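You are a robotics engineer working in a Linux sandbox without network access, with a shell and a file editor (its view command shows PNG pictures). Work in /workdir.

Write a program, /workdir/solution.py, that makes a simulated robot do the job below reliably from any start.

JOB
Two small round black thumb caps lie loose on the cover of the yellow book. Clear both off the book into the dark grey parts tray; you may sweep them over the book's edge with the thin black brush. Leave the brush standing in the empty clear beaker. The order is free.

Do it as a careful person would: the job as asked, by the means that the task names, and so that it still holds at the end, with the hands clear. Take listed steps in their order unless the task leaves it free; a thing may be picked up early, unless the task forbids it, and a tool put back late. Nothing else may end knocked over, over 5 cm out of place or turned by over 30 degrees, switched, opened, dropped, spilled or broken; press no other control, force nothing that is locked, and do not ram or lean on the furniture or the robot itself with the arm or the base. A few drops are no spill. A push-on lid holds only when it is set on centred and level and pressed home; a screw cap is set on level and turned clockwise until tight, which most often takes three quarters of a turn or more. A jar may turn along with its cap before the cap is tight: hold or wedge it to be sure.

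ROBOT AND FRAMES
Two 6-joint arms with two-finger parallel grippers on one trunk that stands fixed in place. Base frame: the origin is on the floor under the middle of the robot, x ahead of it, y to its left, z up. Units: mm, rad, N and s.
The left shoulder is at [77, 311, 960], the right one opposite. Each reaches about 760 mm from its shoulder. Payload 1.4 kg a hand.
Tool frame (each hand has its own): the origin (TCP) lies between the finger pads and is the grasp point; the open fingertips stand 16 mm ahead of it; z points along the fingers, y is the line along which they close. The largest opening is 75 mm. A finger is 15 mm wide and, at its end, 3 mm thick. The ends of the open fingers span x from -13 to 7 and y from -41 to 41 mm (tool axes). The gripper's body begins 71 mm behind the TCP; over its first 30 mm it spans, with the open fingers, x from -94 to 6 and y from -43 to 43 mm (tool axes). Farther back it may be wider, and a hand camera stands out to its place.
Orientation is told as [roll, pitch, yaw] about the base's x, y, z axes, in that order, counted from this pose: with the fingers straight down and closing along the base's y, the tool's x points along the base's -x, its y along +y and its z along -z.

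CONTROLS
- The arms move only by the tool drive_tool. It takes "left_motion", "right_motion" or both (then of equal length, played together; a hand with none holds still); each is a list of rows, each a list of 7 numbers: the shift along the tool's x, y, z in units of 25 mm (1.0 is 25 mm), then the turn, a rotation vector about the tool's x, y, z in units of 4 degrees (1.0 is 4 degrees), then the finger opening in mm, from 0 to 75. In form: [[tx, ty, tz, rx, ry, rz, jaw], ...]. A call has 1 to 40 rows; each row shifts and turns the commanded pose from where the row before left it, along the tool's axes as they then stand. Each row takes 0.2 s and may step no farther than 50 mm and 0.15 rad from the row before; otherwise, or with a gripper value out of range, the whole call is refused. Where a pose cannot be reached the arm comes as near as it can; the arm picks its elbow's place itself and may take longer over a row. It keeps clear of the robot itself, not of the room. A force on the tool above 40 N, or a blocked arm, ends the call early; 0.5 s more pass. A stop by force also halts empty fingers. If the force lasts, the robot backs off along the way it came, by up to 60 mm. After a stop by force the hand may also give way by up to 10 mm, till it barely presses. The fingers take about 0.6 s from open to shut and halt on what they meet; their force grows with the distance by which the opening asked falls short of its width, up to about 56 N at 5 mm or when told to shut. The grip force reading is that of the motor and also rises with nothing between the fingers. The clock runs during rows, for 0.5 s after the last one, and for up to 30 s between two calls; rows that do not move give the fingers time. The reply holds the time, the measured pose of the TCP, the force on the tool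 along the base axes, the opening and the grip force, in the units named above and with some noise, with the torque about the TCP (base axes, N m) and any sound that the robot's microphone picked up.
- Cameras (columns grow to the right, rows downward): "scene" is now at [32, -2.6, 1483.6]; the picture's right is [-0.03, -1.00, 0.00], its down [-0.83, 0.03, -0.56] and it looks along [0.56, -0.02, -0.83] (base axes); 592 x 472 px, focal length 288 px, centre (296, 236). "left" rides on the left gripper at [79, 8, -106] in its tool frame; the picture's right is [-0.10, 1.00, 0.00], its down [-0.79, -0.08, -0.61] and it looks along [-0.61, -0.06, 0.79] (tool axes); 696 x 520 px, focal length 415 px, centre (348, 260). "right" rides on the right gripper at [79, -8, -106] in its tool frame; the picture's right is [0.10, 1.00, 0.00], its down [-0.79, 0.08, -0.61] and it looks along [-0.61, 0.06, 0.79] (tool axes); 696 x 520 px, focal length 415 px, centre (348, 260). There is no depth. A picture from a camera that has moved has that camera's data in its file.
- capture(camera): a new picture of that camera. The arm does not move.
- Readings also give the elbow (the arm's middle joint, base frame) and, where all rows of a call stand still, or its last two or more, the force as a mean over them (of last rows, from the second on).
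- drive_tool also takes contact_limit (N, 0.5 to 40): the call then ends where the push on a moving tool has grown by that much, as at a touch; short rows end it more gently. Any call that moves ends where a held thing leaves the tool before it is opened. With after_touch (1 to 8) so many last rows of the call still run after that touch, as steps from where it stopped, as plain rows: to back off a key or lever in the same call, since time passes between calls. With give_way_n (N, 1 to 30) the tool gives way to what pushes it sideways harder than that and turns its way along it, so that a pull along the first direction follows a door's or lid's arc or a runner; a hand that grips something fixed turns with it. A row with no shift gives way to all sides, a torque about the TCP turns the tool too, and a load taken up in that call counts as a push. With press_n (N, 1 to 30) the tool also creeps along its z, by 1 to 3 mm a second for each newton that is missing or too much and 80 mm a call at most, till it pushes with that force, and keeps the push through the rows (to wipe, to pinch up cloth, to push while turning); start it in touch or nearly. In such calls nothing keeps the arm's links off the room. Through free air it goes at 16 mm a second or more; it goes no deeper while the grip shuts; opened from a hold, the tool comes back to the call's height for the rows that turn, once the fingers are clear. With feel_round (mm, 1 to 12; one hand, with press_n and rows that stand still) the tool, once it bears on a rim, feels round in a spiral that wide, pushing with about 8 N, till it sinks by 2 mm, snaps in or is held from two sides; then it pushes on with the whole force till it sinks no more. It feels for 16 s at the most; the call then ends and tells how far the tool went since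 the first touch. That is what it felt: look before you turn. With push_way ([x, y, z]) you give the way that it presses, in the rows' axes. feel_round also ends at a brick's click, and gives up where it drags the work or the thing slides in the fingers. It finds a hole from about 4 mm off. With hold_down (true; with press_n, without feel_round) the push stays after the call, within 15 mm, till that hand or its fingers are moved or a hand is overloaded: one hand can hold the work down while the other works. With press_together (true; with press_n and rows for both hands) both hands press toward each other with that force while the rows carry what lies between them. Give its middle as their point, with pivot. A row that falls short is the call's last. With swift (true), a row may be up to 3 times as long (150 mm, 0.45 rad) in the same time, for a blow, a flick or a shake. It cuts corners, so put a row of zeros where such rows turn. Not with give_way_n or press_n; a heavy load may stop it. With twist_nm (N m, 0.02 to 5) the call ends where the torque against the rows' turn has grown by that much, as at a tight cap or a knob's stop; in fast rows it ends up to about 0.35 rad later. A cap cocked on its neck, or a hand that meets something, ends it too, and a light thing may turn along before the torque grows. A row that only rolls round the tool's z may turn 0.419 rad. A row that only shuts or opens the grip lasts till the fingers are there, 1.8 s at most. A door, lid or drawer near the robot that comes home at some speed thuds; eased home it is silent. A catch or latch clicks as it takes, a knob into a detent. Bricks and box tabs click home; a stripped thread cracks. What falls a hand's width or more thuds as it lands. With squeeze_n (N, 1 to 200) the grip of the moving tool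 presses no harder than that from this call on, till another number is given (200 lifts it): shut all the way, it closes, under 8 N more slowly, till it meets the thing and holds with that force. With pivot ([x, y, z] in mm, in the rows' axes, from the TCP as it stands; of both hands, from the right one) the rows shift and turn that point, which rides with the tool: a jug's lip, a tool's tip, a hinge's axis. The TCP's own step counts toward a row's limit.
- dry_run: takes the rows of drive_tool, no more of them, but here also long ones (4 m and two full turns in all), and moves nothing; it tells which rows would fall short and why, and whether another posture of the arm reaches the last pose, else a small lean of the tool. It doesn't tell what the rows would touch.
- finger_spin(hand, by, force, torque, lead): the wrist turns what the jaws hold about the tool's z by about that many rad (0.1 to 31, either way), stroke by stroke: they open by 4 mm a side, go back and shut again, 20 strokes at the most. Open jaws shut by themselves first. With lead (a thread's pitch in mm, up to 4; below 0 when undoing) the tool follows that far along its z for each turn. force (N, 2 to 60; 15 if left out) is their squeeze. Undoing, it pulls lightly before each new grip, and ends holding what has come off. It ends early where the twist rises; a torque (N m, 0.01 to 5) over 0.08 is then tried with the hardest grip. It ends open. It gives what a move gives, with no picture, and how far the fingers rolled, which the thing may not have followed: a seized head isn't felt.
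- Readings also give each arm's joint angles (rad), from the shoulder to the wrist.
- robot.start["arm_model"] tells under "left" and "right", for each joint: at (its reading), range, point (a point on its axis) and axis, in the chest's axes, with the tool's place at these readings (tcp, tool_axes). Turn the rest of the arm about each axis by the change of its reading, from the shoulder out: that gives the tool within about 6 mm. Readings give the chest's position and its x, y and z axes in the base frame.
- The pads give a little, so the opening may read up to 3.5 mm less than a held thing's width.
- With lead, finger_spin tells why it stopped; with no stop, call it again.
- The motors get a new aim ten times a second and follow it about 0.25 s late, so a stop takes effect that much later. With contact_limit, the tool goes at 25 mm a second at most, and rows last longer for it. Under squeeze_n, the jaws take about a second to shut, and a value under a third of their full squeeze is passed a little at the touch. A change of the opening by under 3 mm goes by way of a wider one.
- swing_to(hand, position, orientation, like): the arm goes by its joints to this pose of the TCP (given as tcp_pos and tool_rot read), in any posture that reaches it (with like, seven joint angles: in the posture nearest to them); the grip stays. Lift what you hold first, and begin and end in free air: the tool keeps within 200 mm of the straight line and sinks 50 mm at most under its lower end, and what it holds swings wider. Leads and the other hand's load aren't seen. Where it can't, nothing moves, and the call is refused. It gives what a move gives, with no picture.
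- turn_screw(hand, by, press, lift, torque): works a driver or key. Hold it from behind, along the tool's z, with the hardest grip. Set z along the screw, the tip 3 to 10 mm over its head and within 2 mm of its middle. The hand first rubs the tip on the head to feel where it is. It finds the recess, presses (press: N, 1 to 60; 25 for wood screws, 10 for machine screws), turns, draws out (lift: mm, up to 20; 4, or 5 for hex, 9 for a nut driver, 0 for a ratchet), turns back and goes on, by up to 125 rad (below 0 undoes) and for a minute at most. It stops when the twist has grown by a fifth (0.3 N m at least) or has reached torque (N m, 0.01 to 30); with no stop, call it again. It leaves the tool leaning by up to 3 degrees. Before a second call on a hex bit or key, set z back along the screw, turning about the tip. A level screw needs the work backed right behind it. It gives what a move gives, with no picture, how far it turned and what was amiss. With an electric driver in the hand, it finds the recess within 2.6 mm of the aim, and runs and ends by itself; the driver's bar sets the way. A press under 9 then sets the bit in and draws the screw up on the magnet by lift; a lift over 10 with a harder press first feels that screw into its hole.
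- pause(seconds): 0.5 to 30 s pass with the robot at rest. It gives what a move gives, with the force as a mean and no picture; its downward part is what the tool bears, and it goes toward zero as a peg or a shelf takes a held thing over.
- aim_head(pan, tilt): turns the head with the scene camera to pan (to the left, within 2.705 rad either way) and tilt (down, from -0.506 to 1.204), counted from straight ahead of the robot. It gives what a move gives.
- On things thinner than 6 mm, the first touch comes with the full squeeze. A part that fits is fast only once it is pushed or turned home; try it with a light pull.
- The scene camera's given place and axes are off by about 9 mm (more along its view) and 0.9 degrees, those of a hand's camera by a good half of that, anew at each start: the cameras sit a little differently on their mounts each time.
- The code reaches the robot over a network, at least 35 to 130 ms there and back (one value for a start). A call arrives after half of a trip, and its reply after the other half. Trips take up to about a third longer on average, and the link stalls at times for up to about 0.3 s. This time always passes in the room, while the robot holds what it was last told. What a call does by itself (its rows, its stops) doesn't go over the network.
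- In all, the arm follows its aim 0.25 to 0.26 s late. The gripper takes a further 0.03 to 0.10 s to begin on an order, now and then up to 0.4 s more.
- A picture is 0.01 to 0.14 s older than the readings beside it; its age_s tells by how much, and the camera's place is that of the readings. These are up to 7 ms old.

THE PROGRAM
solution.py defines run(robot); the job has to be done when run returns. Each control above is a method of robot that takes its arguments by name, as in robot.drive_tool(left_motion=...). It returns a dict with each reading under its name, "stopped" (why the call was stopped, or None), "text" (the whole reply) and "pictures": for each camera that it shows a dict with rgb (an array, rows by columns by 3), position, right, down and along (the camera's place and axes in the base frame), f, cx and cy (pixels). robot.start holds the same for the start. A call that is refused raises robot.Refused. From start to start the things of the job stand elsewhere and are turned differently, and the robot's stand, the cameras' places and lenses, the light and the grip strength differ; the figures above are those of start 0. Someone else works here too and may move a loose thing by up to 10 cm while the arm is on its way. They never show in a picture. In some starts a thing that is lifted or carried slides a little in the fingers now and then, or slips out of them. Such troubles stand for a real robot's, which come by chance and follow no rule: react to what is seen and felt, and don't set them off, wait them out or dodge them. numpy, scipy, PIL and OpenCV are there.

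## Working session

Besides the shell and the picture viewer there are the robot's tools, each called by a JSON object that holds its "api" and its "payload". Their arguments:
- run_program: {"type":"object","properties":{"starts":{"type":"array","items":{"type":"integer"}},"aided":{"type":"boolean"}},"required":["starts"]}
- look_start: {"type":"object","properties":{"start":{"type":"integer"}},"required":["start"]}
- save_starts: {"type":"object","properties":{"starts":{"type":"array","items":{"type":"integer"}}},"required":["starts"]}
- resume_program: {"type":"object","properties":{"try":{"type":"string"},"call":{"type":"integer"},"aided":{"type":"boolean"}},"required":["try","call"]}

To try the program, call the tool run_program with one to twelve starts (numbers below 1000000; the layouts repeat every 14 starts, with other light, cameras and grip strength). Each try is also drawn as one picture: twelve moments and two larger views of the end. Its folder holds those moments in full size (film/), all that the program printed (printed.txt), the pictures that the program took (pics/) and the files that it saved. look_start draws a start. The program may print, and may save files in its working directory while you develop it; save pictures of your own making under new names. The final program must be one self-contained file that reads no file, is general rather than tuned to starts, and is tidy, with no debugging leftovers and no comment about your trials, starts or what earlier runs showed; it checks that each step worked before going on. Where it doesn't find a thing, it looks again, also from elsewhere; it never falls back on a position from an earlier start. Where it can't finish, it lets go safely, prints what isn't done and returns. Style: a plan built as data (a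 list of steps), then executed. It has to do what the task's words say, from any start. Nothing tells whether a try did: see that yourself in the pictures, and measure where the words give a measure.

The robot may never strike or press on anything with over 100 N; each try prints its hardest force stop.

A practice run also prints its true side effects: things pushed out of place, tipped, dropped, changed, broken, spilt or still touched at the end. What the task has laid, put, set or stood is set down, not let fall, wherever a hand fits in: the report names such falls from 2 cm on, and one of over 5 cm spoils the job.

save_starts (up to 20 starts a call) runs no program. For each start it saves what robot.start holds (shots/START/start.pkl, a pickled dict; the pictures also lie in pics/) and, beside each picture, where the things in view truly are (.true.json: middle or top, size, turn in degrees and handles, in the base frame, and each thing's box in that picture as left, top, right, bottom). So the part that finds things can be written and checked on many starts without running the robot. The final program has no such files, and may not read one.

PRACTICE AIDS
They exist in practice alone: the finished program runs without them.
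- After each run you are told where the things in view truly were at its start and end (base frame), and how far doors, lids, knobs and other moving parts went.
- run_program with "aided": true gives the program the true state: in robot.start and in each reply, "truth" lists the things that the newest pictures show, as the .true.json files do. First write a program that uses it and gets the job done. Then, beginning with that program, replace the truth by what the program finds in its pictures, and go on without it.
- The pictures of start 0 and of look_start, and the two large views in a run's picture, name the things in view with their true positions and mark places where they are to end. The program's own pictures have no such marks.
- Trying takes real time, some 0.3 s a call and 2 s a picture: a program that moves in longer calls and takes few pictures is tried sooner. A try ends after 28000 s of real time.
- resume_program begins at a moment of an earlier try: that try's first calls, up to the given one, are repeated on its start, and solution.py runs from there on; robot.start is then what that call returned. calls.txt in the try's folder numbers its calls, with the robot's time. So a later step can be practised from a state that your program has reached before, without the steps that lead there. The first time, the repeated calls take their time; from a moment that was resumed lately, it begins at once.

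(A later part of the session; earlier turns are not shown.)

View /workdir/v.png

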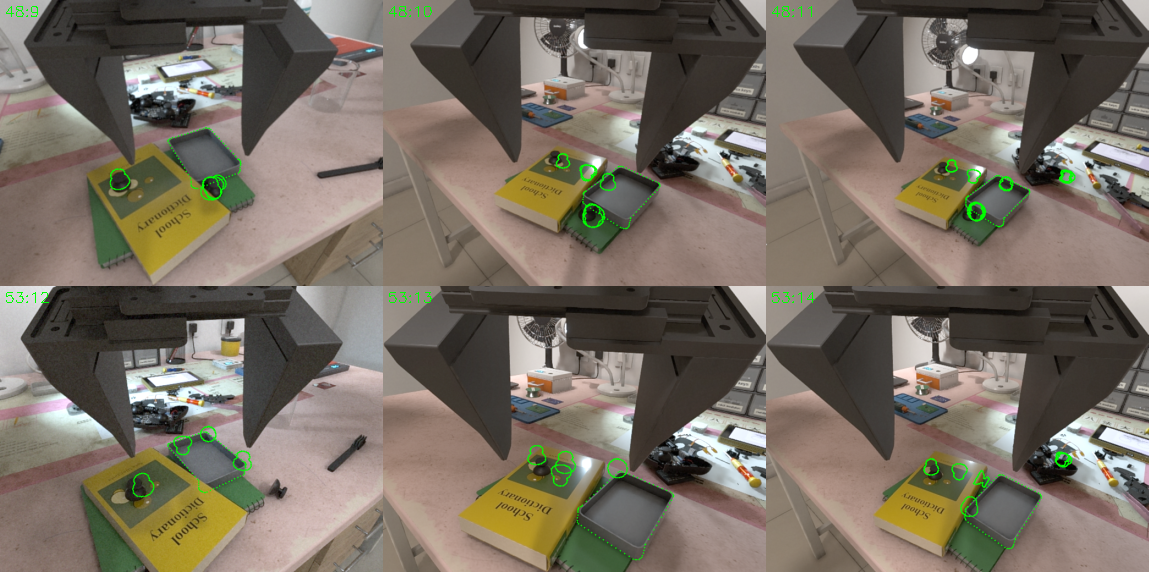

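```bash
cd /workdir && wc -l src/*.py && cat src/10_head.py src/20_kin.py src/30_plan.py
```

```text
   95 src/10_head.py
   56 src/20_kin.py
  270 src/30_plan.py
  175 src/40_arm.py
  268 src/50_see.py
  202 src/60_find.py
  400 src/70_job.py
 1466 total
"""Put both thumb caps into the parts tray and stand the brush in the beaker.

The head camera finds the things roughly. Before each grip and each release the
hand's own camera measures the target again, so that the arm's errors cancel.
Lengths are in mm and angles in rad, in the base frame unless noted.
"""
from copy import copy
from dataclasses import dataclass, field, replace
from itertools import islice, product
from typing import Callable

import cv2
import numpy as np
from scipy.ndimage import correlate1d, maximum_filter1d
from scipy.spatial import ConvexHull, KDTree
from scipy.spatial.transform import Rotation

X, Y, Z = np.eye(3)
DEG = np.pi / 180

# The things: sizes as length, width and height.
TABLE_Z = 750.0
NOTEBOOK = (210.0, 155.0, 13.0)
BOOK = (178.0, 112.0, 22.0)
TRAY = (110.0, 80.0, 16.0)
TRAY_WALL, TRAY_FLOOR = 2.0, 1.5
CAP_RADIUS, CAP_HEIGHT = 12.5, 18.0
BRUSH = (138.0, 14.0, 17.0)
BEAKER_RADIUS, BEAKER_HEIGHT, BEAKER_FLOOR = 35.5, 95.0, 4.0
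STACK_Z = TABLE_Z + NOTEBOOK[2]


class Setback(Exception):
    """A step did not work out; the job is looked at again and retried."""


# ---------------------------------------------------------------- geometry

def turn(axis, angle):
    """Rotation matrices about a unit axis; axis and angle may be arrays."""
    return Rotation.from_rotvec(np.asarray(angle, float)[..., None] * axis).as_matrix()


def tool_axes(heading, tilt):
    """Tool axes with a level closing line, the fingers tilted towards the heading."""
    return turn(Z, heading) @ turn(Y, np.pi - np.asarray(tilt))


def unit(vector):
    return vector / np.linalg.norm(vector, axis=-1, keepdims=True)


def bearing(vector):
    return np.arctan2(vector[..., 1], vector[..., 0])


def grid(*ranges):
    """All combinations of the given values, one array for each range."""
    return [a.ravel() for a in np.meshgrid(*ranges, indexing="ij")]


@dataclass
class Pose:
    """One rigid frame or an array of them. A thing's origin is the middle of its foot."""
    p: np.ndarray
    R: np.ndarray = field(default_factory=lambda: np.eye(3))

    def __matmul__(self, other):
        return Pose(self.p + (self.R @ other.p[..., None])[..., 0], self.R @ other.R)

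    def __add__(self, shift):
        return Pose(self.p + shift, self.R)

    def __sub__(self, shift):
        return Pose(self.p - shift, self.R)

    def __getitem__(self, index):
        return Pose(self.p[index], self.R[index])

    def inverse(self):
        back = np.swapaxes(self.R, -1, -2)
        return Pose(-(back @ self.p[..., None])[..., 0], back)

    def outward(self, points):
        """Points of this frame in the base frame."""
        return points @ np.swapaxes(self.R, -1, -2) + self.p[..., None, :]

    def inward(self, points):
        """Points of the base frame in this frame."""
        return (points - self.p) @ self.R

    def levelled(self):
        return Pose(self.p, turn(Z, bearing(self.R[:, 0])))


# ---------------------------------------------------------------- kinematics

SIDE = {"left": 1, "right": -1}
UPPER_ARM, FOREARM, FOREARM_BEND = 264.0, np.hypot(245, 60), np.arctan2(60, 245)
SHOULDER_OFFSET, WRIST_LINK = 20.0, 74.0
WRIST_TO_TCP = np.array([44.0, 0.0, 166.3])
JOINT_LOW = np.array([-2.58, -1.53, 0, -1.53, 0.2, -2.05])
JOINT_HIGH = np.array([3.01, 2.05, 3.05, 1.53, np.pi - 0.2, 2.05])


def shoulder(hand):
    return np.array([60.0, 300.0 * SIDE[hand], 960.0])


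def tool_pose(hand, joints):
    """Forward kinematics for one or many sets of six joint angles."""
    swing, lift, elbow, pitch, yaw, roll = np.moveaxis(joints, -1, 0)
    side = SIDE[hand]
    plane = turn(Z, -side * swing)
    fore = lift + elbow - np.pi / 2
    link = plane @ turn(Y, fore + pitch)
    axes = link @ turn(Z, side * (yaw - np.pi / 2)) @ turn(X, -side * roll) @ turn(Y, np.pi / 2)
    wrist = (shoulder(hand) + SHOULDER_OFFSET * plane @ X + UPPER_ARM * plane @ turn(Y, lift) @ Z
             + FOREARM * plane @ turn(Y, fore - FOREARM_BEND) @ X + WRIST_LINK * link @ X)
    return Pose(wrist + axes @ WRIST_TO_TCP, axes)


def joints_for(hand, pose):
    """Inverse kinematics: the joint angles and their least distance from a limit."""
    side = SIDE[hand]
    wrist = pose.p - pose.R @ WRIST_TO_TCP - shoulder(hand)
    azimuth = bearing(wrist)
    local = turn(Z, -azimuth) @ pose.R
    yaw = np.arcsin(np.clip(local[..., 1, 2], -1, 1))
    slope = np.arctan2(-local[..., 2, 2], local[..., 0, 2])
    roll = np.arctan2(local[..., 1, 0], local[..., 1, 1])
    out = np.hypot(wrist[..., 0], wrist[..., 1]) - SHOULDER_OFFSET - WRIST_LINK * np.cos(slope)
    up = wrist[..., 2] + WRIST_LINK * np.sin(slope)
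    bend = np.arccos(np.clip((out ** 2 + up ** 2 - UPPER_ARM ** 2 - FOREARM ** 2)
                             / (2 * UPPER_ARM * FOREARM), -1, 0.99))
    lift = np.arctan2(out, up) - np.arctan2(FOREARM * np.sin(bend),
                                            UPPER_ARM + FOREARM * np.cos(bend))
    elbow = bend + FOREARM_BEND
    joints = np.stack([-side * azimuth, lift, elbow, slope - lift - elbow + np.pi / 2,
                       np.pi / 2 + side * yaw, -side * roll], axis=-1)
    spare_reach = (UPPER_ARM + FOREARM - np.hypot(out, up)) / 80
    spare_angle = np.minimum(joints - JOINT_LOW, JOINT_HIGH - joints).min(axis=-1)
    return joints, np.minimum(spare_angle, spare_reach)


def strain(hand, *poses):
    """A cost that grows near the joints' limits and is infinite beyond them."""
    margin = np.min([joints_for(hand, pose)[1] for pose in poses], axis=0)
    return np.where(margin > 0.02, (np.maximum(0.35 - margin, 0) / 0.15) ** 2, np.inf)


# ---------------------------------------------------------------- free space

# A finger in tool axes: x, z and the thickness there.
FINGER = np.array([(6, 16, 3), (-5, 16, 3), (7, 8, 5), (-13, 8, 5), (7, 0, 6), (-20, 0, 6),
                   (7, -10, 10), (-30, -10, 10), (7, -20, 14), (-39, -20, 14), (7, -32, 21),
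                   (-52, -32, 21), (7, -45, 29), (-30, -45, 29), (-72, -42, 29), (-94, -49, 29),
                   (7, -66, 29), (-94, -66, 29)], float)
HAND_BODY = np.vstack([
    np.column_stack(grid([-94, -60, -27, 7], [-47, -16, 16, 47], [-60, -85])),
    np.column_stack(grid([-74, -44, -14], [-28, 28], [-120, -160, -200])),
    np.column_stack(grid([5, 25, 45, 65], [0], [-111, -121])),
    np.column_stack(grid([-11, 11], [-19, 0, 19], [-11, 11])) @ turn(Y, 38 * DEG) + [85, 0, -114],
])
HAND_CAMERA = np.array([79.0, 0.0, -106.0])


def finger_points(opening):
    x, z, thickness = FINGER.T
    return np.vstack([np.column_stack([x, side * (opening / 2 + depth * thickness), z])
                      for side, depth in product((-1, 1), (0, 1))])


def hand_shape(opening):
    """The convex parts of a hand that its own camera sees."""
    fingers = np.split(finger_points(opening), 2)
    return [HAND_BODY[:32]] + [f[side * (f[:, 2] + 10) >= 0] for f in fingers for side in (-1, 1)]


def outside_rectangle(pose, size, points):
    """Level distance of points from a thing's outline, negative within it."""
    excess = np.abs(pose.inward(points)[..., :2]) - np.array(size[:2]) / 2
    return np.linalg.norm(np.maximum(excess, 0), axis=-1) + np.minimum(excess.max(axis=-1), 0)


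def outside_circle(pose, radius, points):
    return np.linalg.norm((points - pose.p)[..., :2], axis=-1) - radius


@dataclass
class Layout:
    """Where the things were last seen; None for what was not."""
    notebook: Pose = None
    book: Pose = None
    tray: Pose = None
    beaker: Pose = None
    brush: Pose = None
    caps: list = field(default_factory=list)
    table: float = TABLE_Z
    beaker_filled: bool = False

    def shifted(self, shift):
        """The same layout as an arm reads it whose readings are off by a shift."""
        moved = {name: pose + shift for name, pose in vars(self).items() if isinstance(pose, Pose)}
        return replace(self, caps=[cap + shift for cap in self.caps], table=self.table + shift[2],
                       **moved)

    def in_tray(self, cap):
        return outside_rectangle(self.tray, TRAY, cap.p) < -3

    def support(self, point, margin=0):
        """The height of what a thing at this place would rest on."""
        for pose, size, top in ((self.book, BOOK, BOOK[2]), (self.tray, TRAY, TRAY_FLOOR),
                                (self.notebook, NOTEBOOK, NOTEBOOK[2])):
            if pose is not None and outside_rectangle(pose, size, point) < margin:
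                return pose.p[2] + top
        return self.table

    def clearance(self, points):
        """The least distance of each set of points from the table and the things."""
        solids = [(outside_circle(cap, CAP_RADIUS, points), cap.p[2] + CAP_HEIGHT)
                  for cap in self.caps]
        for pose, size in ((self.notebook, NOTEBOOK), (self.book, BOOK), (self.brush, BRUSH)):
            if pose is not None:
                solids.append((outside_rectangle(pose, size, points), pose.p[2] + size[2]))
        if self.tray is not None:
            edge = outside_rectangle(self.tray, TRAY, points)
            solids.append((np.maximum(edge, -edge - TRAY_WALL), self.tray.p[2] + TRAY[2]))
        if self.beaker is not None:
            extra = 30 * self.beaker_filled
            solids.append((outside_circle(self.beaker, BEAKER_RADIUS + 3 + extra / 2, points),
                           self.beaker.p[2] + BEAKER_HEIGHT + extra))
        least = points[..., 2] - self.table
        for aside, top in solids:
            above = points[..., 2] - top
            least = np.minimum(least, np.hypot(np.maximum(aside, 0), np.maximum(above, 0))
                               + np.minimum(np.maximum(aside, above), 0))
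        return least.min(axis=-1)

    def crowding(self, tool, opening, floor=-np.inf):
        """A cost for a hand near the things; its fingers may come down to the floor height."""
        fingers = tool.outward(finger_points(opening))
        fingers[..., 2] = np.maximum(fingers[..., 2], floor + 10)
        return (tightness(self.clearance(fingers), 1, 10)
                + tightness(self.clearance(tool.outward(HAND_BODY)), 5, 25))


def tightness(gap, least, ample):
    return np.where(gap >= least, 4 * (np.maximum(ample - gap, 0) / (ample - least)) ** 2, np.inf)


def cheapest(cost, dearer_cost, count=600):
    """Add a dearer cost to the most promising candidates; give the best one's index and cost."""
    short = np.argsort(cost)[:count]
    total = cost[short] + dearer_cost(short)
    return short[np.argmin(total)], total.min()


# ---------------------------------------------------------------- grips and places

CAP_OPENING, CAP_RELEASE, BRUSH_OPENING = 44.0, 31.0, 36.0
CAP_TIP_HEIGHT = 9.0          # fingertips over an upright cap's foot: they take its top disc
BRUSH_HOLD = 52.0             # from the brush's middle to the fingers
STANDOFF, BRUSH_STANDOFF = 50.0, 65.0


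@dataclass
class Grip:
    """A way to take a thing: the hand, its pose and what speaks against it."""
    hand: str
    tool: Pose
    thing: Pose
    cost: float


@dataclass
class Nudge:
    """A way to push a thing along the table: the hand, its first pose and its shift."""
    hand: str
    tool: Pose
    push: np.ndarray
    cost: float


def easiest(ways):
    """The grip or nudge that costs least, or None if none is possible."""
    return min((way for way in ways if np.isfinite(way.cost)), key=lambda way: way.cost, default=None)


def fingertips_at(point, axes):
    """Tool poses whose fingertips stand on a point, their pads above it."""
    ends = axes @ np.array([[6.0, -5.0], [0.0, 0.0], [16.0, 16.0]])
    pad = axes @ np.array([0.0, 0.0, 11.0])
    pad[..., 2] = ends[..., 2, :].min(axis=-1)
    return Pose(point - pad, axes)


def cap_standoff(tool):
    """The pose before a grip on a cap: over it, and so far back that the camera has it in view."""
    return tool + 35 * Z - 25 * tool.R[..., 2]


def cap_place(layout, hand, held, taken_tilt):
    """The best tool pose to set a cap down in the tray; held is its foot in tool axes."""
    tray = layout.tray
    along, across = grid(np.arange(-32, 33, 8.0), np.arange(-16, 17, 8.0))
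    spots = tray.outward(np.column_stack([along, across, np.full_like(along, TRAY_FLOOR)]))
    room = -outside_rectangle(tray, TRAY, spots) - TRAY_WALL
    for cap in layout.caps:
        room = np.minimum(room, outside_circle(cap, CAP_RADIUS, spots))
    spot_cost = tightness(room - CAP_RADIUS, 3, 16)
    if not any(map(layout.in_tray, layout.caps)):
        far = unit((tray.p - shoulder(hand)) * [1, 1, 0])
        spot_cost = spot_cost + np.maximum(16 - (spots - tray.p) @ far, 0) / 12
    spot, swing, lean = grid(np.arange(len(spots)), np.arange(-60, 61, 10) * DEG,
                             np.arange(-12, 21, 4) * DEG)
    axes = tool_axes(bearing(tray.p - shoulder(hand)) + swing, taken_tilt + lean)
    foot = spots[spot] + np.outer(CAP_RADIUS * np.abs(np.sin(lean)), Z)
    tool = Pose(foot - axes @ held, axes)
    cost = (spot_cost[spot] + strain(hand, tool, tool + STANDOFF * Z)
            + swing ** 2 + (lean / (14 * DEG)) ** 2)
    best, total = cheapest(cost, lambda i: layout.crowding(tool[i], CAP_RELEASE, tray.p[2]))
    return tool[best], total


def cap_grips(layout, cap):
    """Grips on a cap, rated also by how well the same hand can set it down in the tray."""
    layout = replace(layout, caps=[other for other in layout.caps if other is not cap])
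    swing = np.arange(-70, 71, 10) * DEG
    for hand, tilt in product(SIDE, np.arange(12, 57, 4) * DEG):
        axes = tool_axes(bearing(cap.p - shoulder(hand)) + swing, np.full_like(swing, tilt))
        tool = fingertips_at(cap.p + CAP_TIP_HEIGHT * Z, axes)
        cost = (strain(hand, tool, cap_standoff(tool)) + swing ** 2 + 2 * tilt ** 2
                + layout.crowding(tool, CAP_OPENING, cap.p[2]))
        if np.isfinite(cost.min()):
            best = tool[np.argmin(cost)]
            yield Grip(hand, best, cap,
                       cost.min() + cap_place(layout, hand, best.inward(cap.p), tilt)[1])


def tray_lookout(layout, hand, place):
    """A tool pose over a place in the tray, drawn back so that the camera sees the whole tray."""
    back = np.arange(0, 81, 10.0)
    shifts = STANDOFF * Z - np.outer(back, unit(place.R[:, 2] * [1, 1, 0] - place.R[:, 0] * [1, 1, 0]))
    tool = Pose(place.p + shifts, np.tile(place.R, (len(back), 1, 1)))
    corners = layout.tray.outward(np.column_stack(grid([-1, 1], [-1, 1], [1])) * TRAY / 2)
    unseen = np.maximum(place.inward(corners)[:, 0].max() - shifts @ place.R[:, 0] - 55, 0)
    return tool[np.argmin((unseen / 15) ** 2 + back / 100 + strain(hand, tool)
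                          + layout.crowding(tool, CAP_RELEASE))]


def brush_tip(held):
    """The end of a held brush that is far from the fingers, and the way to it, in tool axes."""
    way = held.R[:, 0] * np.sign(held.p @ held.R[:, 0])
    return held.p + BRUSH[0] / 2 * way + 3 * held.R[:, 2], way


def swivelled(held, angle):
    """A held thing's pose after it has turned about the line along which the fingers close."""
    pad = Pose(12 * Z)
    return pad @ Pose(np.zeros(3), turn(Y, angle)) @ pad.inverse() @ held


def brush_place(layout, hand, held):
    """Tool poses over and in the beaker for a brush whose pose is given in tool axes.

    The brush goes in leaning, nearly as it will rest. The wrist keeps to its own side,
    so that the head and the other hand see the beaker.
    """
    tip, way = brush_tip(held)
    lean, towards, spin, drop = grid(np.array([3, 8, 13, 18]) * DEG, np.arange(0, 360, 30) * DEG,
                                     np.arange(0, 360, 10) * DEG, [3, 6, 9, 12])
    slant = turn(turn(Z, towards) @ X, lean)
    axes = slant @ turn(Z, spin) @ turn(Y, np.pi - np.arctan2(way[0], way[2]))
    down = axes @ way
    depth = BEAKER_HEIGHT - BEAKER_FLOOR
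    inside = Pose(layout.beaker.p + np.outer(BEAKER_FLOOR + drop, Z) - axes @ tip
                  + depth / 2 * (down / -down[:, 2:] + Z), axes)
    over = Pose(layout.beaker.p + (BEAKER_HEIGHT + 30) * Z - axes @ tip, axes)
    outward = np.cross(Z, unit(layout.beaker.p * [1, 1, 0])) * SIDE[hand]
    hiding = np.maximum(90 - (inside.p - axes @ WRIST_TO_TCP) @ outward, 0) / 45
    cost = strain(hand, inside, over) + (lean / (8 * DEG) - 1.5) ** 2 + hiding ** 2
    best, total = cheapest(cost, lambda i: layout.crowding(inside[i], CAP_RELEASE)
                           + ((drop[i] - 3) / 7) ** 2)
    return over[best], inside[best], total


def brush_grips(layout):
    """Grips near an end of the lying brush; those that stand it bristles up are preferred."""
    brush, layout = layout.brush, replace(layout, brush=None)
    roll = np.arange(-10, 11, 5) * DEG
    for hand, end, facing, tilt in product(SIDE, (-1, 1), (-1, 1), np.arange(-15, 51, 5) * DEG):
        way = end * brush.R[:, 0]
        tool = fingertips_at(brush.p + BRUSH_HOLD * way,
                             turn(way, roll) @ tool_axes(bearing(facing * way), tilt))
        cost = (strain(hand, tool, tool + BRUSH_STANDOFF * Z) + 1.5 * (1 - end)
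                + (roll / (4.5 * DEG)) ** 2 + layout.crowding(tool, BRUSH_OPENING, brush.p[2]))
        if np.isfinite(cost.min()):
            best = tool[np.argmin(cost)]
            yield Grip(hand, best, brush,
                       cost.min() + brush_place(layout, hand, best.inverse() @ brush)[2])


def brush_nudges(layout):
    """Pushes with shut fingers that turn the brush, rated also by how well it can then be taken."""
    brush, others = layout.brush, replace(layout, brush=None)
    swing, tilt = grid(np.arange(-70, 71, 10) * DEG, np.arange(10, 56, 5) * DEG)
    for end, side in product((-1, 1), repeat=2):
        spin = turn(Z, end * side * 34 * DEG)
        turned = brush @ Pose(37 * end * (spin @ X - X), spin)
        then = min([grip.cost for grip in brush_grips(replace(layout, brush=turned))]
                   + [turned.p[0] / 20])
        push = 85 * side * brush.R[:, 1]
        for hand in SIDE:
            tool = fingertips_at(brush.p + brush.R @ [42 * end, -30 * side, 0],
                                 tool_axes(bearing(brush.p - shoulder(hand)) + swing, tilt))
            cost = (strain(hand, tool, tool + push, tool + STANDOFF * Z) + swing ** 2 + 4 * tilt ** 2
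                    + sum(others.crowding(tool + share * push, 0, brush.p[2]) for share in (0, 0.5, 1)))
            yield Nudge(hand, tool[np.argmin(cost)], push, cost.min() + then)
```

```bash
cd /workdir && cat src/40_arm.py src/50_see.py
```

```text
# ---------------------------------------------------------------- moving an arm

STICTION = np.array([3, 14, 5, 5, 4, 5]) * 1e-3   # how far each joint trails its command
FAST, GENTLE, SLOW = 1.0, 0.5, 0.15               # shares of the longest row
ROW_SHIFT, ROW_TURN = 30.0, 0.09
EMPTY_WIDTH = 2.5                                 # fingers closer than this hold nothing
NO_LOAD = np.empty((1, 0, 3))     # a load: its points in tool axes, for each way it may hang


def line(start, end, count=12):
    """Poses on the straight way from one pose to another."""
    share = np.linspace(0, 1, count)
    twist = Rotation.from_matrix(start.R.T @ end.R).as_rotvec()
    return Pose(start.p + np.outer(share, end.p - start.p), start.R @ turn(twist, share))


def effort(start, end):
    """How many rows at full speed a step takes."""
    step = start.inverse() @ end
    return np.maximum(np.linalg.norm(step.p, axis=-1) / ROW_SHIFT,
                      Rotation.from_matrix(step.R).magnitude() / ROW_TURN)


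class Arm:
    """Drives one arm along joint paths, making up for the friction in its joints."""

    def __init__(self, robot, hand):
        self.robot, self.hand, self.reading = robot, hand, robot.start
        self.opening = 75.0
        self.load = NO_LOAD
        self.restart()

    def restart(self):
        self.command, self.lead, self.trim = self.pose, np.zeros(6), np.zeros(6)

    @property
    def pose(self):
        angles = self.reading[f"{self.hand}_tool_rot"]
        return Pose(np.array(self.reading[f"{self.hand}_tcp_pos"]),
                    Rotation.from_euler("xyz", angles).as_matrix() @ turn(Y, np.pi))

    @property
    def joints(self):
        return np.delete(self.reading[f"{self.hand}_joint angles"], 2)

    @property
    def width(self):
        return self.reading[f"{self.hand}_width"]

    @property
    def body(self):
        """Points on the hand and along the forearm."""
        hand = self.pose.outward(np.vstack([-WRIST_TO_TCP, finger_points(self.width), HAND_BODY]))
        return np.vstack([hand, np.linspace(hand[0], self.reading[f"{self.hand}_elbow"], 10)])

    def drive(self, poses, **options):
        rows = []
        for pose in poses:
            way = line(self.command, pose, int(effort(self.command, pose) / 1.6) + 2)
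            steps = way[:-1].inverse() @ way[1:]
            rows += np.column_stack([steps.p / 25, Rotation.from_matrix(steps.R).as_rotvec() / (4 * DEG),
                                     np.full(len(steps.p), self.opening)]).tolist()
            self.command = pose
        for first in range(0, len(rows), 40):
            options[f"{self.hand}_motion"] = rows[first:first + 40]
            try:
                self.reading = self.robot.drive_tool(**options)
            except self.robot.Refused as refusal:
                raise Setback(str(refusal)) from refusal
            if self.reading["stopped"] or "out of reach" in self.reading["text"]:
                self.restart()
                raise Setback(self.reading["stopped"] or f"the {self.hand} arm fell short")
        if self.load.size and self.width < EMPTY_WIDTH:
            raise Setback("the held thing slipped out")

    def set_fingers(self, opening, **options):
        self.opening = opening
        self.drive([self.command] * 2, **options)

    def follow(self, path, speed):
        """Run through joint angles, easing in and out and leading each joint by its stiction."""
        leads = [self.lead]
        for change in np.diff(path, axis=0):
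            leads.append(np.clip(leads[-1] + 3 * change, -STICTION, STICTION))
        self.lead = leads[-1]
        aims = path + leads + self.trim
        aims[0] = joints_for(self.hand, self.command)[0]
        poses = tool_pose(self.hand, aims)
        way = np.r_[0, np.cumsum(effort(poses[:-1], poses[1:]))]
        share = np.linspace(0, 1, int(way[-1] / speed) + 2)[1:]
        stops = way[-1] * np.r_[share ** 2 * (3 - 2 * share), 1]
        rows = tool_pose(self.hand, np.column_stack([np.interp(stops, way, a) for a in aims.T]))
        self.drive([rows[i] for i in range(len(stops))])

    def slide(self, goal, speed=GENTLE):
        """Move the tool in a straight line."""
        path, margin = joints_for(self.hand, line(self.pose, goal))
        if margin[1:].min() < -0.1:
            raise Setback(f"the {self.hand} arm cannot reach")
        self.follow(path, speed)

    def settle(self, goal, tolerance=1.5):
        """Move straight to a pose in free air, and correct until the readings agree with it."""
        self.slide(goal, SLOW)
        for _ in range(4):
            if np.linalg.norm(self.pose.p - goal.p) < tolerance:
                break
            miss = joints_for(self.hand, goal)[0] - joints_for(self.hand, self.pose)[0]
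            self.trim = np.clip(self.trim + 0.6 * miss, -0.04, 0.04)
            self.slide(goal, SLOW)

    def touch_down(self, goal, depth):
        """Lower the tool past a pose in small steps until something holds it up."""
        for step in range(0, depth, 5):
            self.slide(goal - step * Z, SLOW)
            if self.pose.p[2] - (goal.p[2] - step) > 6:
                return
        raise Setback(f"the {self.hand} hand feels nothing under it")

    def rise(self, height):
        """Lift the fingers and their load straight up to a height, as far as the arm reaches."""
        lowest = self.pose.outward(np.vstack([finger_points(0), *self.load]))[:, 2].min()
        way = line(self.pose, self.pose + (height - lowest) * Z)
        reached = np.cumprod(joints_for(self.hand, way)[1] > -0.05).sum()
        if lowest < height - 5 and reached > 1:
            self.slide(way[reached - 1])

    def lift_off(self, height, layout):
        """Raise the load a little, and away from what stands close by it."""
        shifts = np.column_stack(grid([-18, 0, 18], [-18, 0, 18], [height]))
        gaps = layout.clearance((self.pose + shifts).outward(self.load[0]))
        merit = np.minimum(gaps, 18) - np.linalg.norm(shifts, axis=1) / 3
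        self.slide(self.pose + shifts[np.argmax(merit)], SLOW)

    def travel(self, goal, layout, speed=FAST, ample=45):
        """Go by the joints to a pose, rising and arching as far as the things require."""
        fingers = finger_points(max(self.width, self.opening))
        points = np.array([np.vstack([fingers, HAND_BODY, load]) for load in self.load])
        start, arch = self.pose, np.outer(np.sin(np.linspace(0, np.pi, 40)), [0, -1, 0, 0, 0, 0])
        for first, last, middle in sorted(product((0, 15, 35, 70, 120, 200), repeat=3), key=sum):
            up, up_margin = joints_for(self.hand, line(start, start + first * Z))
            down, down_margin = joints_for(self.hand, line(goal + last * Z, goal))
            if min(up_margin.min(), down_margin.min()) < min(-0.05, up_margin[0]):
                continue
            path = np.vstack([up, np.linspace(up[-1], down[0], 40) + arch * middle / 400, down])
            swept = tool_pose(self.hand, path)[:, None].outward(points)
            gaps, level = layout.clearance(swept), swept[..., :2]
            needed = np.min([gaps[end] - 2 + 0.2 * np.abs(level - level[end]).max(axis=(2, 3))
                             for end in (0, -1)], axis=0)
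            if np.all(gaps >= np.minimum(needed, ample)):
                return self.follow(path, speed)
        raise Setback(f"the {self.hand} arm finds no free way")


def viewpoint(layout, hand, other, target, distance, tilt, heading=None):
    """A tool pose clear of the other arm whose camera has the target just beyond the fingertips."""
    radial = bearing(target - shoulder(hand))
    swing, lean, share = grid(np.arange(-120, 121, 10) * DEG, np.arange(-20, 51, 5) * DEG,
                              [0.75, 0.88, 1, 1.15, 1.3])
    axes = tool_axes((radial if heading is None else heading) + swing, tilt + lean)
    sight = distance * share[:, None] * (axes @ turn(Y, -24 * DEG) @ Z)
    tool = Pose(target - sight - axes @ HAND_CAMERA, axes)

    def crowding(index):
        points = tool[index].outward(np.vstack([finger_points(75), HAND_BODY]))
        return (tightness(layout.clearance(points), 30, 60)
                + tightness(KDTree(other.body).query(points)[0].min(axis=-1), 90, 150))

    cost = strain(hand, tool) + 2 * swing ** 2 + 4 * lean ** 2 + 12 * (share - 1) ** 2
    best, total = cheapest(cost, crowding, 1500)
    if not np.isfinite(total):
        raise Setback(f"the {hand} hand finds no place to look from")
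    return tool[best]


# ---------------------------------------------------------------- how the things look

def block(length, width, low, high, corner=1.0, middle=0.0):
    """Corner points of a box with rounded upright edges."""
    angle = (np.arange(16) + 0.5) * np.pi / 8
    outward = np.column_stack([np.cos(angle), np.sin(angle)])
    ring = np.sign(outward) * [length / 2 - corner, width / 2 - corner] + corner * outward
    return np.vstack([np.column_stack([ring + [middle, 0], np.full(16, z)]) for z in (low, high)])


def lathed(*profile):
    """Points of a round body, from pairs of radius and height."""
    ring = turn(Z, np.arange(32) * np.pi / 16) @ X
    return np.vstack([radius * ring + height * Z for radius, height in profile])


@dataclass
class Look:
    """A thing's convex parts, and the channel of a picture in which it is darker than the rest."""
    parts: list
    yaws: tuple = (0.0,)        # the turns on its foot that look different
    channel: str = "not_black"
    contrast: float = 0.25      # what counts as a clear edge
    line: bool = False          # only its outline is dark
    hint: "Look" = None         # a fainter outline that adds to the evidence

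    @property
    def height(self):
        """How far the middle of its outline lies over its foot."""
        return np.vstack(self.parts)[:, 2].mean()

    def tumbled(self, axes, yaws):
        """The same thing, resting on another side."""
        points = np.vstack(self.parts) @ axes.T
        foot = points.min(axis=0) + np.ptp(points, axis=0) * [0.5, 0.5, 0]
        return replace(self, parts=[part @ axes.T - foot for part in self.parts], yaws=yaws)


FULL_TURN = tuple(np.arange(-90, 270, 6) * DEG)
HALF_TURN = FULL_TURN[:30]
CAP_LOOK = Look([lathed((CAP_RADIUS, 0), (12, 3.4), (9.6, 6.5), (7.4, 8.5), (3.5, 9.9)),
                 lathed((3.5, 9), (3.5, 15)),
                 lathed((5, 12.4), (8.9, 14.7), (8.5, 17), (7.6, CAP_HEIGHT))])
CAP_LOOKS = [CAP_LOOK, CAP_LOOK.tumbled(turn(Y, np.pi), (0.0,)),
             CAP_LOOK.tumbled(turn(Y, 104 * DEG), FULL_TURN[::5])]
BRUSH_LOOK = Look([block(104, 9, 0.5, 5.5, 3, -17), block(40, 13, 0, 6, 4, 49),
                   block(30, 9, 6, BRUSH[2], 1, 49)], FULL_TURN, contrast=0.4)
ROLLED_BRUSH_LOOKS = [BRUSH_LOOK.tumbled(turn(X, roll * DEG), FULL_TURN) for roll in (90, -90, 180)]
STICK_LOOK = Look([lathed((3.7, 0), (3.7, 100))], channel="slim")   # the brush from its low end up
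# A side wall that faces the bare table takes on its colour; the rim and the near wall stay grey.
TRAY_LOOK = Look([block(*TRAY[:2], TRAY[2] - 1, TRAY[2], 8),
                  block(16, TRAY[1], 0, TRAY[2], 7.9, 8 - TRAY[0] / 2)], HALF_TURN, "not_grey", 0.4)
BOOK_LOOK = Look([block(*BOOK[:2], BOOK[2] - 1, BOOK[2])], HALF_TURN, "not_yellow", 0.5)
NOTEBOOK_LOOK = Look([block(*NOTEBOOK[:2], NOTEBOOK[2] - 1, NOTEBOOK[2])], HALF_TURN, "not_green", 0.5)
BEAKER_LOOK = Look([lathed((BEAKER_RADIUS - 0.7, BEAKER_HEIGHT - 0.7))], channel="value",
                   contrast=0.06, line=True,
                   hint=Look([lathed((BEAKER_RADIUS, 0))], channel="not_grey", contrast=0.04))
FINGERTIP = np.array([(4.4, 3.4, 17.3), (4.4, 0.6, 17.3), (-6.3, 0.6, 17.3), (-15.8, 0.6, 8),
                      (-20, 0.6, 1.7), (5.6, 7.5, -11.5)])

# ---------------------------------------------------------------- pictures

TABLE_COLOUR = np.array([1.0, 0.81, 0.75])
STEP_EDGE = np.array([-1, -1, -1, -1, 0, 1, 1, 1, 1]) / 4
LINE_EDGE = np.array([1, 1, 1, 0, 0, -1, -1.3, -1.4, -1.3, -1, 0, 0, 1, 1, 1]) / 6
RESTING = np.array([30, 30, 10, 2 * DEG, 2 * DEG, 20 * DEG])    # doubt about a place and turn


def blur(image, sigma):
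    return cv2.GaussianBlur(image, (0, 0), sigma)


def slopes(image):
    return np.gradient(np.log(blur(image, 1.3) + 0.1))[::-1]


def sample(image, pixels):
    places = np.asarray(pixels, np.float32).reshape(len(pixels), -1, 2)
    return cv2.remap(image, places, None, cv2.INTER_LINEAR).reshape(pixels.shape[:-1])


def ramp(value, low, high):
    return np.clip((value - low) / (high - low), 0, 1)


@dataclass
class Match:
    """A look laid on a picture, and how well it agrees with it."""
    look: Look
    pose: Pose
    score: float

    @property
    def upright(self):
        """Its pose, set level about the middle of its outline."""
        return self.pose.levelled() + self.look.height * (self.pose.R[:, 2] - Z)


def ranked(matches):
    return sorted(matches, key=lambda match: -match.score)


def best_of(matches):
    return ranked(matches)[0]


class Picture:
    """A picture with its camera, and the part of it that nothing known hides."""

    def __init__(self, shot, gain, mount_error):
        self.rgb = blur((shot["rgb"] * gain).astype(np.float32), 0.5)
        red, green, blue = cv2.split(self.rgb)
        value = (red + green) / 2
        warmth = blur(np.maximum(red, green) - blue, 1)
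        self.channels = {"value": value,
                         "not_black": value + 2 * np.maximum(green - blue - 0.03, 0),
                         "not_grey": 3 * np.maximum(warmth, 0) + np.maximum(value - 0.7, 0) + 0.1,
                         "not_yellow": ramp(np.minimum(red, green) - blue, 0.45, 0.2),
                         "not_green": ramp((green - red) / (value + 0.1), 0.35, 0.05)}
        self.slopes = {name: slopes(channel) for name, channel in self.channels.items()}
        self.free = np.ones_like(value)
        self.wobble = 0.0       # how far the camera may be tilted from its given axes
        self.free[[0, -1]] = self.free[:, [0, -1]] = 0
        axes = np.column_stack([shot["right"], shot["down"], shot["along"]])
        self.camera = Pose(shot["position"] + axes @ mount_error, axes)
        self.focal, self.centre = shot["f"], np.array([shot["cx"], shot["cy"]]) - 0.5

    def project(self, points):
        local = self.camera.inward(points)
        return local[..., :2] / np.maximum(local[..., 2:], 1) * self.focal + self.centre

    def shows(self, points):
        return sample(self.free, self.project(np.atleast_2d(points))) > 0.5

    def silhouette(self, points, margin=0):
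        """A mask of the pixels that a convex body takes up."""
        hull = cv2.convexHull(self.project(points).round().astype(np.int32))
        mask = cv2.fillConvexPoly(np.zeros_like(self.free), hull, 1)
        return cv2.polylines(mask, [hull], True, 1, 2 * margin)

    def cover(self, pose, parts, margin=4):
        for part in parts:
            self.free *= 1 - self.silhouette(pose.outward(part), margin)

    def masked(self, mask):
        """The same picture with only the masked part left to see."""
        other = copy(self)
        other.free = self.free * mask
        return other

    def single_out_slim(self, point):
        """Make a channel in which only things as slim as the brush are dark, around a point."""
        disc = cv2.getStructuringElement(cv2.MORPH_ELLIPSE, [int(22 / self.pixel_size(point)) | 1] * 2)
        value = self.channels["not_black"] + 0.15
        self.channels["slim"] = value / cv2.morphologyEx(value, cv2.MORPH_CLOSE, disc)
        self.slopes["slim"] = slopes(self.channels["slim"])

    def at_height(self, point, height):
        """Where the line of sight through a point meets a level plane."""
        sight = point - self.camera.p
        return point + sight * (height - point[2]) / sight[2]

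    def across(self, point):
        """The matrix that keeps the part of a shift at this point that the camera sees."""
        sight = unit(point - self.camera.p)
        return np.eye(3) - np.outer(sight, sight)

    def outline(self, look, pose, count):
        """Points on a thing's silhouette, denser at its corners, and their outward normals."""
        parts = [pose.outward(part) for part in look.parts]
        hulls = [ConvexHull(self.project(part), qhull_options="QJ") for part in parts]
        starts = np.vstack([part[hull.vertices] for part, hull in zip(parts, hulls)])
        ends = np.vstack([part[np.roll(hull.vertices, -1)] for part, hull in zip(parts, hulls)])
        sides = self.project(ends) - self.project(starts)
        way = np.r_[0, np.cumsum(np.linalg.norm(sides, axis=1) ** 0.7)]
        share, side = np.modf(np.interp((np.arange(count) + 0.5) / count * way[-1], way,
                                        np.arange(len(way))))
        side = side.astype(int)
        points = starts[side] + share[:, None] * (ends - starts)[side]
        normals = unit(sides[side, ::-1] * [1, -1])
        beyond = np.column_stack([self.project(points) + normals, np.ones(count)])
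        exposed = np.all([(beyond @ hull.equations.T).max(axis=1) > 0 for hull in hulls], axis=0)
        return points[exposed], normals[exposed]

    def pixel_size(self, point):
        return np.linalg.norm(point - self.camera.p) / self.focal

    def scores(self, look, pose, shifts):
        """How clearly a thing's outline shows, up to 1, at each shift from a pose."""
        points, normals = self.outline(look, pose, 36 + 12 * len(look.parts))
        lens = np.float32(self.camera.R @ np.array([[self.focal, 0, 0], [0, self.focal, 0],
                                                    [*self.centre, 1]]))
        column, row, depth = (np.add.outer(a, b, dtype=np.float32) for a, b in
                              zip((shifts @ lens).T, ((points - self.camera.p) @ lens).T))
        pixels = cv2.merge([column / np.maximum(depth, 1), row / np.maximum(depth, 1)])
        image, normals = self.channels[look.channel], np.float32(normals)
        outer = np.float32(1.3 + 1 / self.pixel_size(pose.p))
        inner = outer - np.float32(0.7 * (look.channel == "slim"))
        dark, light = (sample(image, pixels + step * normals) for step in (-inner, outer))
        weight = sample(self.free, pixels)
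        if look.line:
            dark, light = sample(image, pixels), np.minimum(dark, light) + np.abs(dark - light) / 8
        else:
            right, down = (sample(slope, pixels) for slope in self.slopes[look.channel])
            weight *= cv2.pow((right * normals[:, 0] + down * normals[:, 1])
                              / (cv2.magnitude(right, down) + 1e-6), 6)
        clearness = np.clip((light - dark) / (light + dark + 0.1) / look.contrast, -1, 1)
        own = np.mean(clearness * weight, axis=1)
        return 0.73 * own + 0.27 * self.scores(look.hint, pose, shifts) if look.hint else own

    def search(self, look, pose, reach, plane=None):
        """The best match as a pose is shifted by up to reach, in a plane or across the view."""
        sight = self.camera.inward(pose.p)
        if sight[2] < max(50, *np.abs(sight[:2]) - reach):
            return Match(look, pose, 0)
        step = (1 + self.pixel_size(pose.p)) * (0.5 if look.line else 1)
        steps = np.linspace(-reach, reach, 2 * min(int(reach / step) + 1, 90) + 1)
        shifts = np.column_stack(grid(steps, steps)) @ (plane or self.camera.R.T[:2])
        scores = self.scores(look, pose, shifts)
        return Match(look, pose + shifts[scores.argmax()], scores.max())

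    def fit(self, look, pose, doubt):
        """Pull a thing's outline onto the edges in the picture."""
        change, fitted = np.zeros(6), pose
        for leeway in np.linspace(3, 1.2, 10):
            span = round(max(2, leeway / self.pixel_size(pose.p)))
            points, normals = self.outline(look, fitted, 200)
            pixels = self.project(points)
            offsets = np.arange(-span - 4, span + 4.1, 0.5)
            probes = pixels[:, None] + offsets[:, None] * normals[:, None]
            profile = sample(self.channels[look.channel], probes) + 0.1
            response = correlate1d(profile, LINE_EDGE if look.line else STEP_EDGE)
            peaks = (response == maximum_filter1d(response, 5)) & (np.abs(offsets) <= span)
            clearness = response / correlate1d(profile, np.abs(STEP_EDGE)) / look.contrast
            darkness = profile.min(axis=1, keepdims=True) / -maximum_filter1d(-profile, 9)
            merit = peaks * ramp(clearness, 0.3, 1.5) * darkness / (1 + (offsets / span) ** 2 / 2)
            miss = offsets[np.argmax(merit, axis=1)]
            trust = merit.max(axis=1) * sample(self.free, probes).min(axis=1)
            slant = -np.sum(normals * (pixels - self.centre), axis=1)
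            pull = (np.column_stack([self.focal * normals, slant]) @ self.camera.R.T
                    / self.camera.inward(points)[:, 2:])
            slope = np.hstack([pull, np.cross(points - fitted.p, pull)])
            weighted = slope.T * (trust / (1 + (2 * miss / span) ** 2) ** 2)
            change += np.linalg.solve(weighted @ slope + np.diag(doubt ** -2),
                                      weighted @ miss - change / doubt ** 2)
            fitted = Pose(pose.p + change[:3], turn(change[3:], 1) @ pose.R)
        return Match(look, fitted, self.scores(look, fitted, np.zeros((1, 3))).item())

    def variants(self, match):
        """Poses a little nearer and farther than a match, and tilted as the camera may be."""
        rise = match.look.height * match.pose.R[:, 2]
        middle = match.pose.p + rise
        angles = {-self.wobble, 0.0, self.wobble}
        for depth, nod, roll in product((-0.06, -0.03, 0, 0.03), angles, angles):
            tilt = turn(self.camera.R @ [nod, 0, roll], 1)
            yield Pose(middle + depth * (middle - self.camera.p) - tilt @ rise, tilt @ match.pose.R)

    def find(self, look, poses, reach, plane=None, doubt=RESTING):
        """Search around each pose, vary and fit the most promising matches, and give the best."""
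        matches = ranked(self.search(look, pose, reach, plane) for pose in poses)
        if matches[0].score <= 0:
            return matches[0]
        matches = ranked(self.search(look, pose, 5)
                         for match in matches[:4] for pose in self.variants(match))
        return best_of(self.fit(look, match.pose, doubt) if match.score > 0 else match
                       for match in matches[:6])
```

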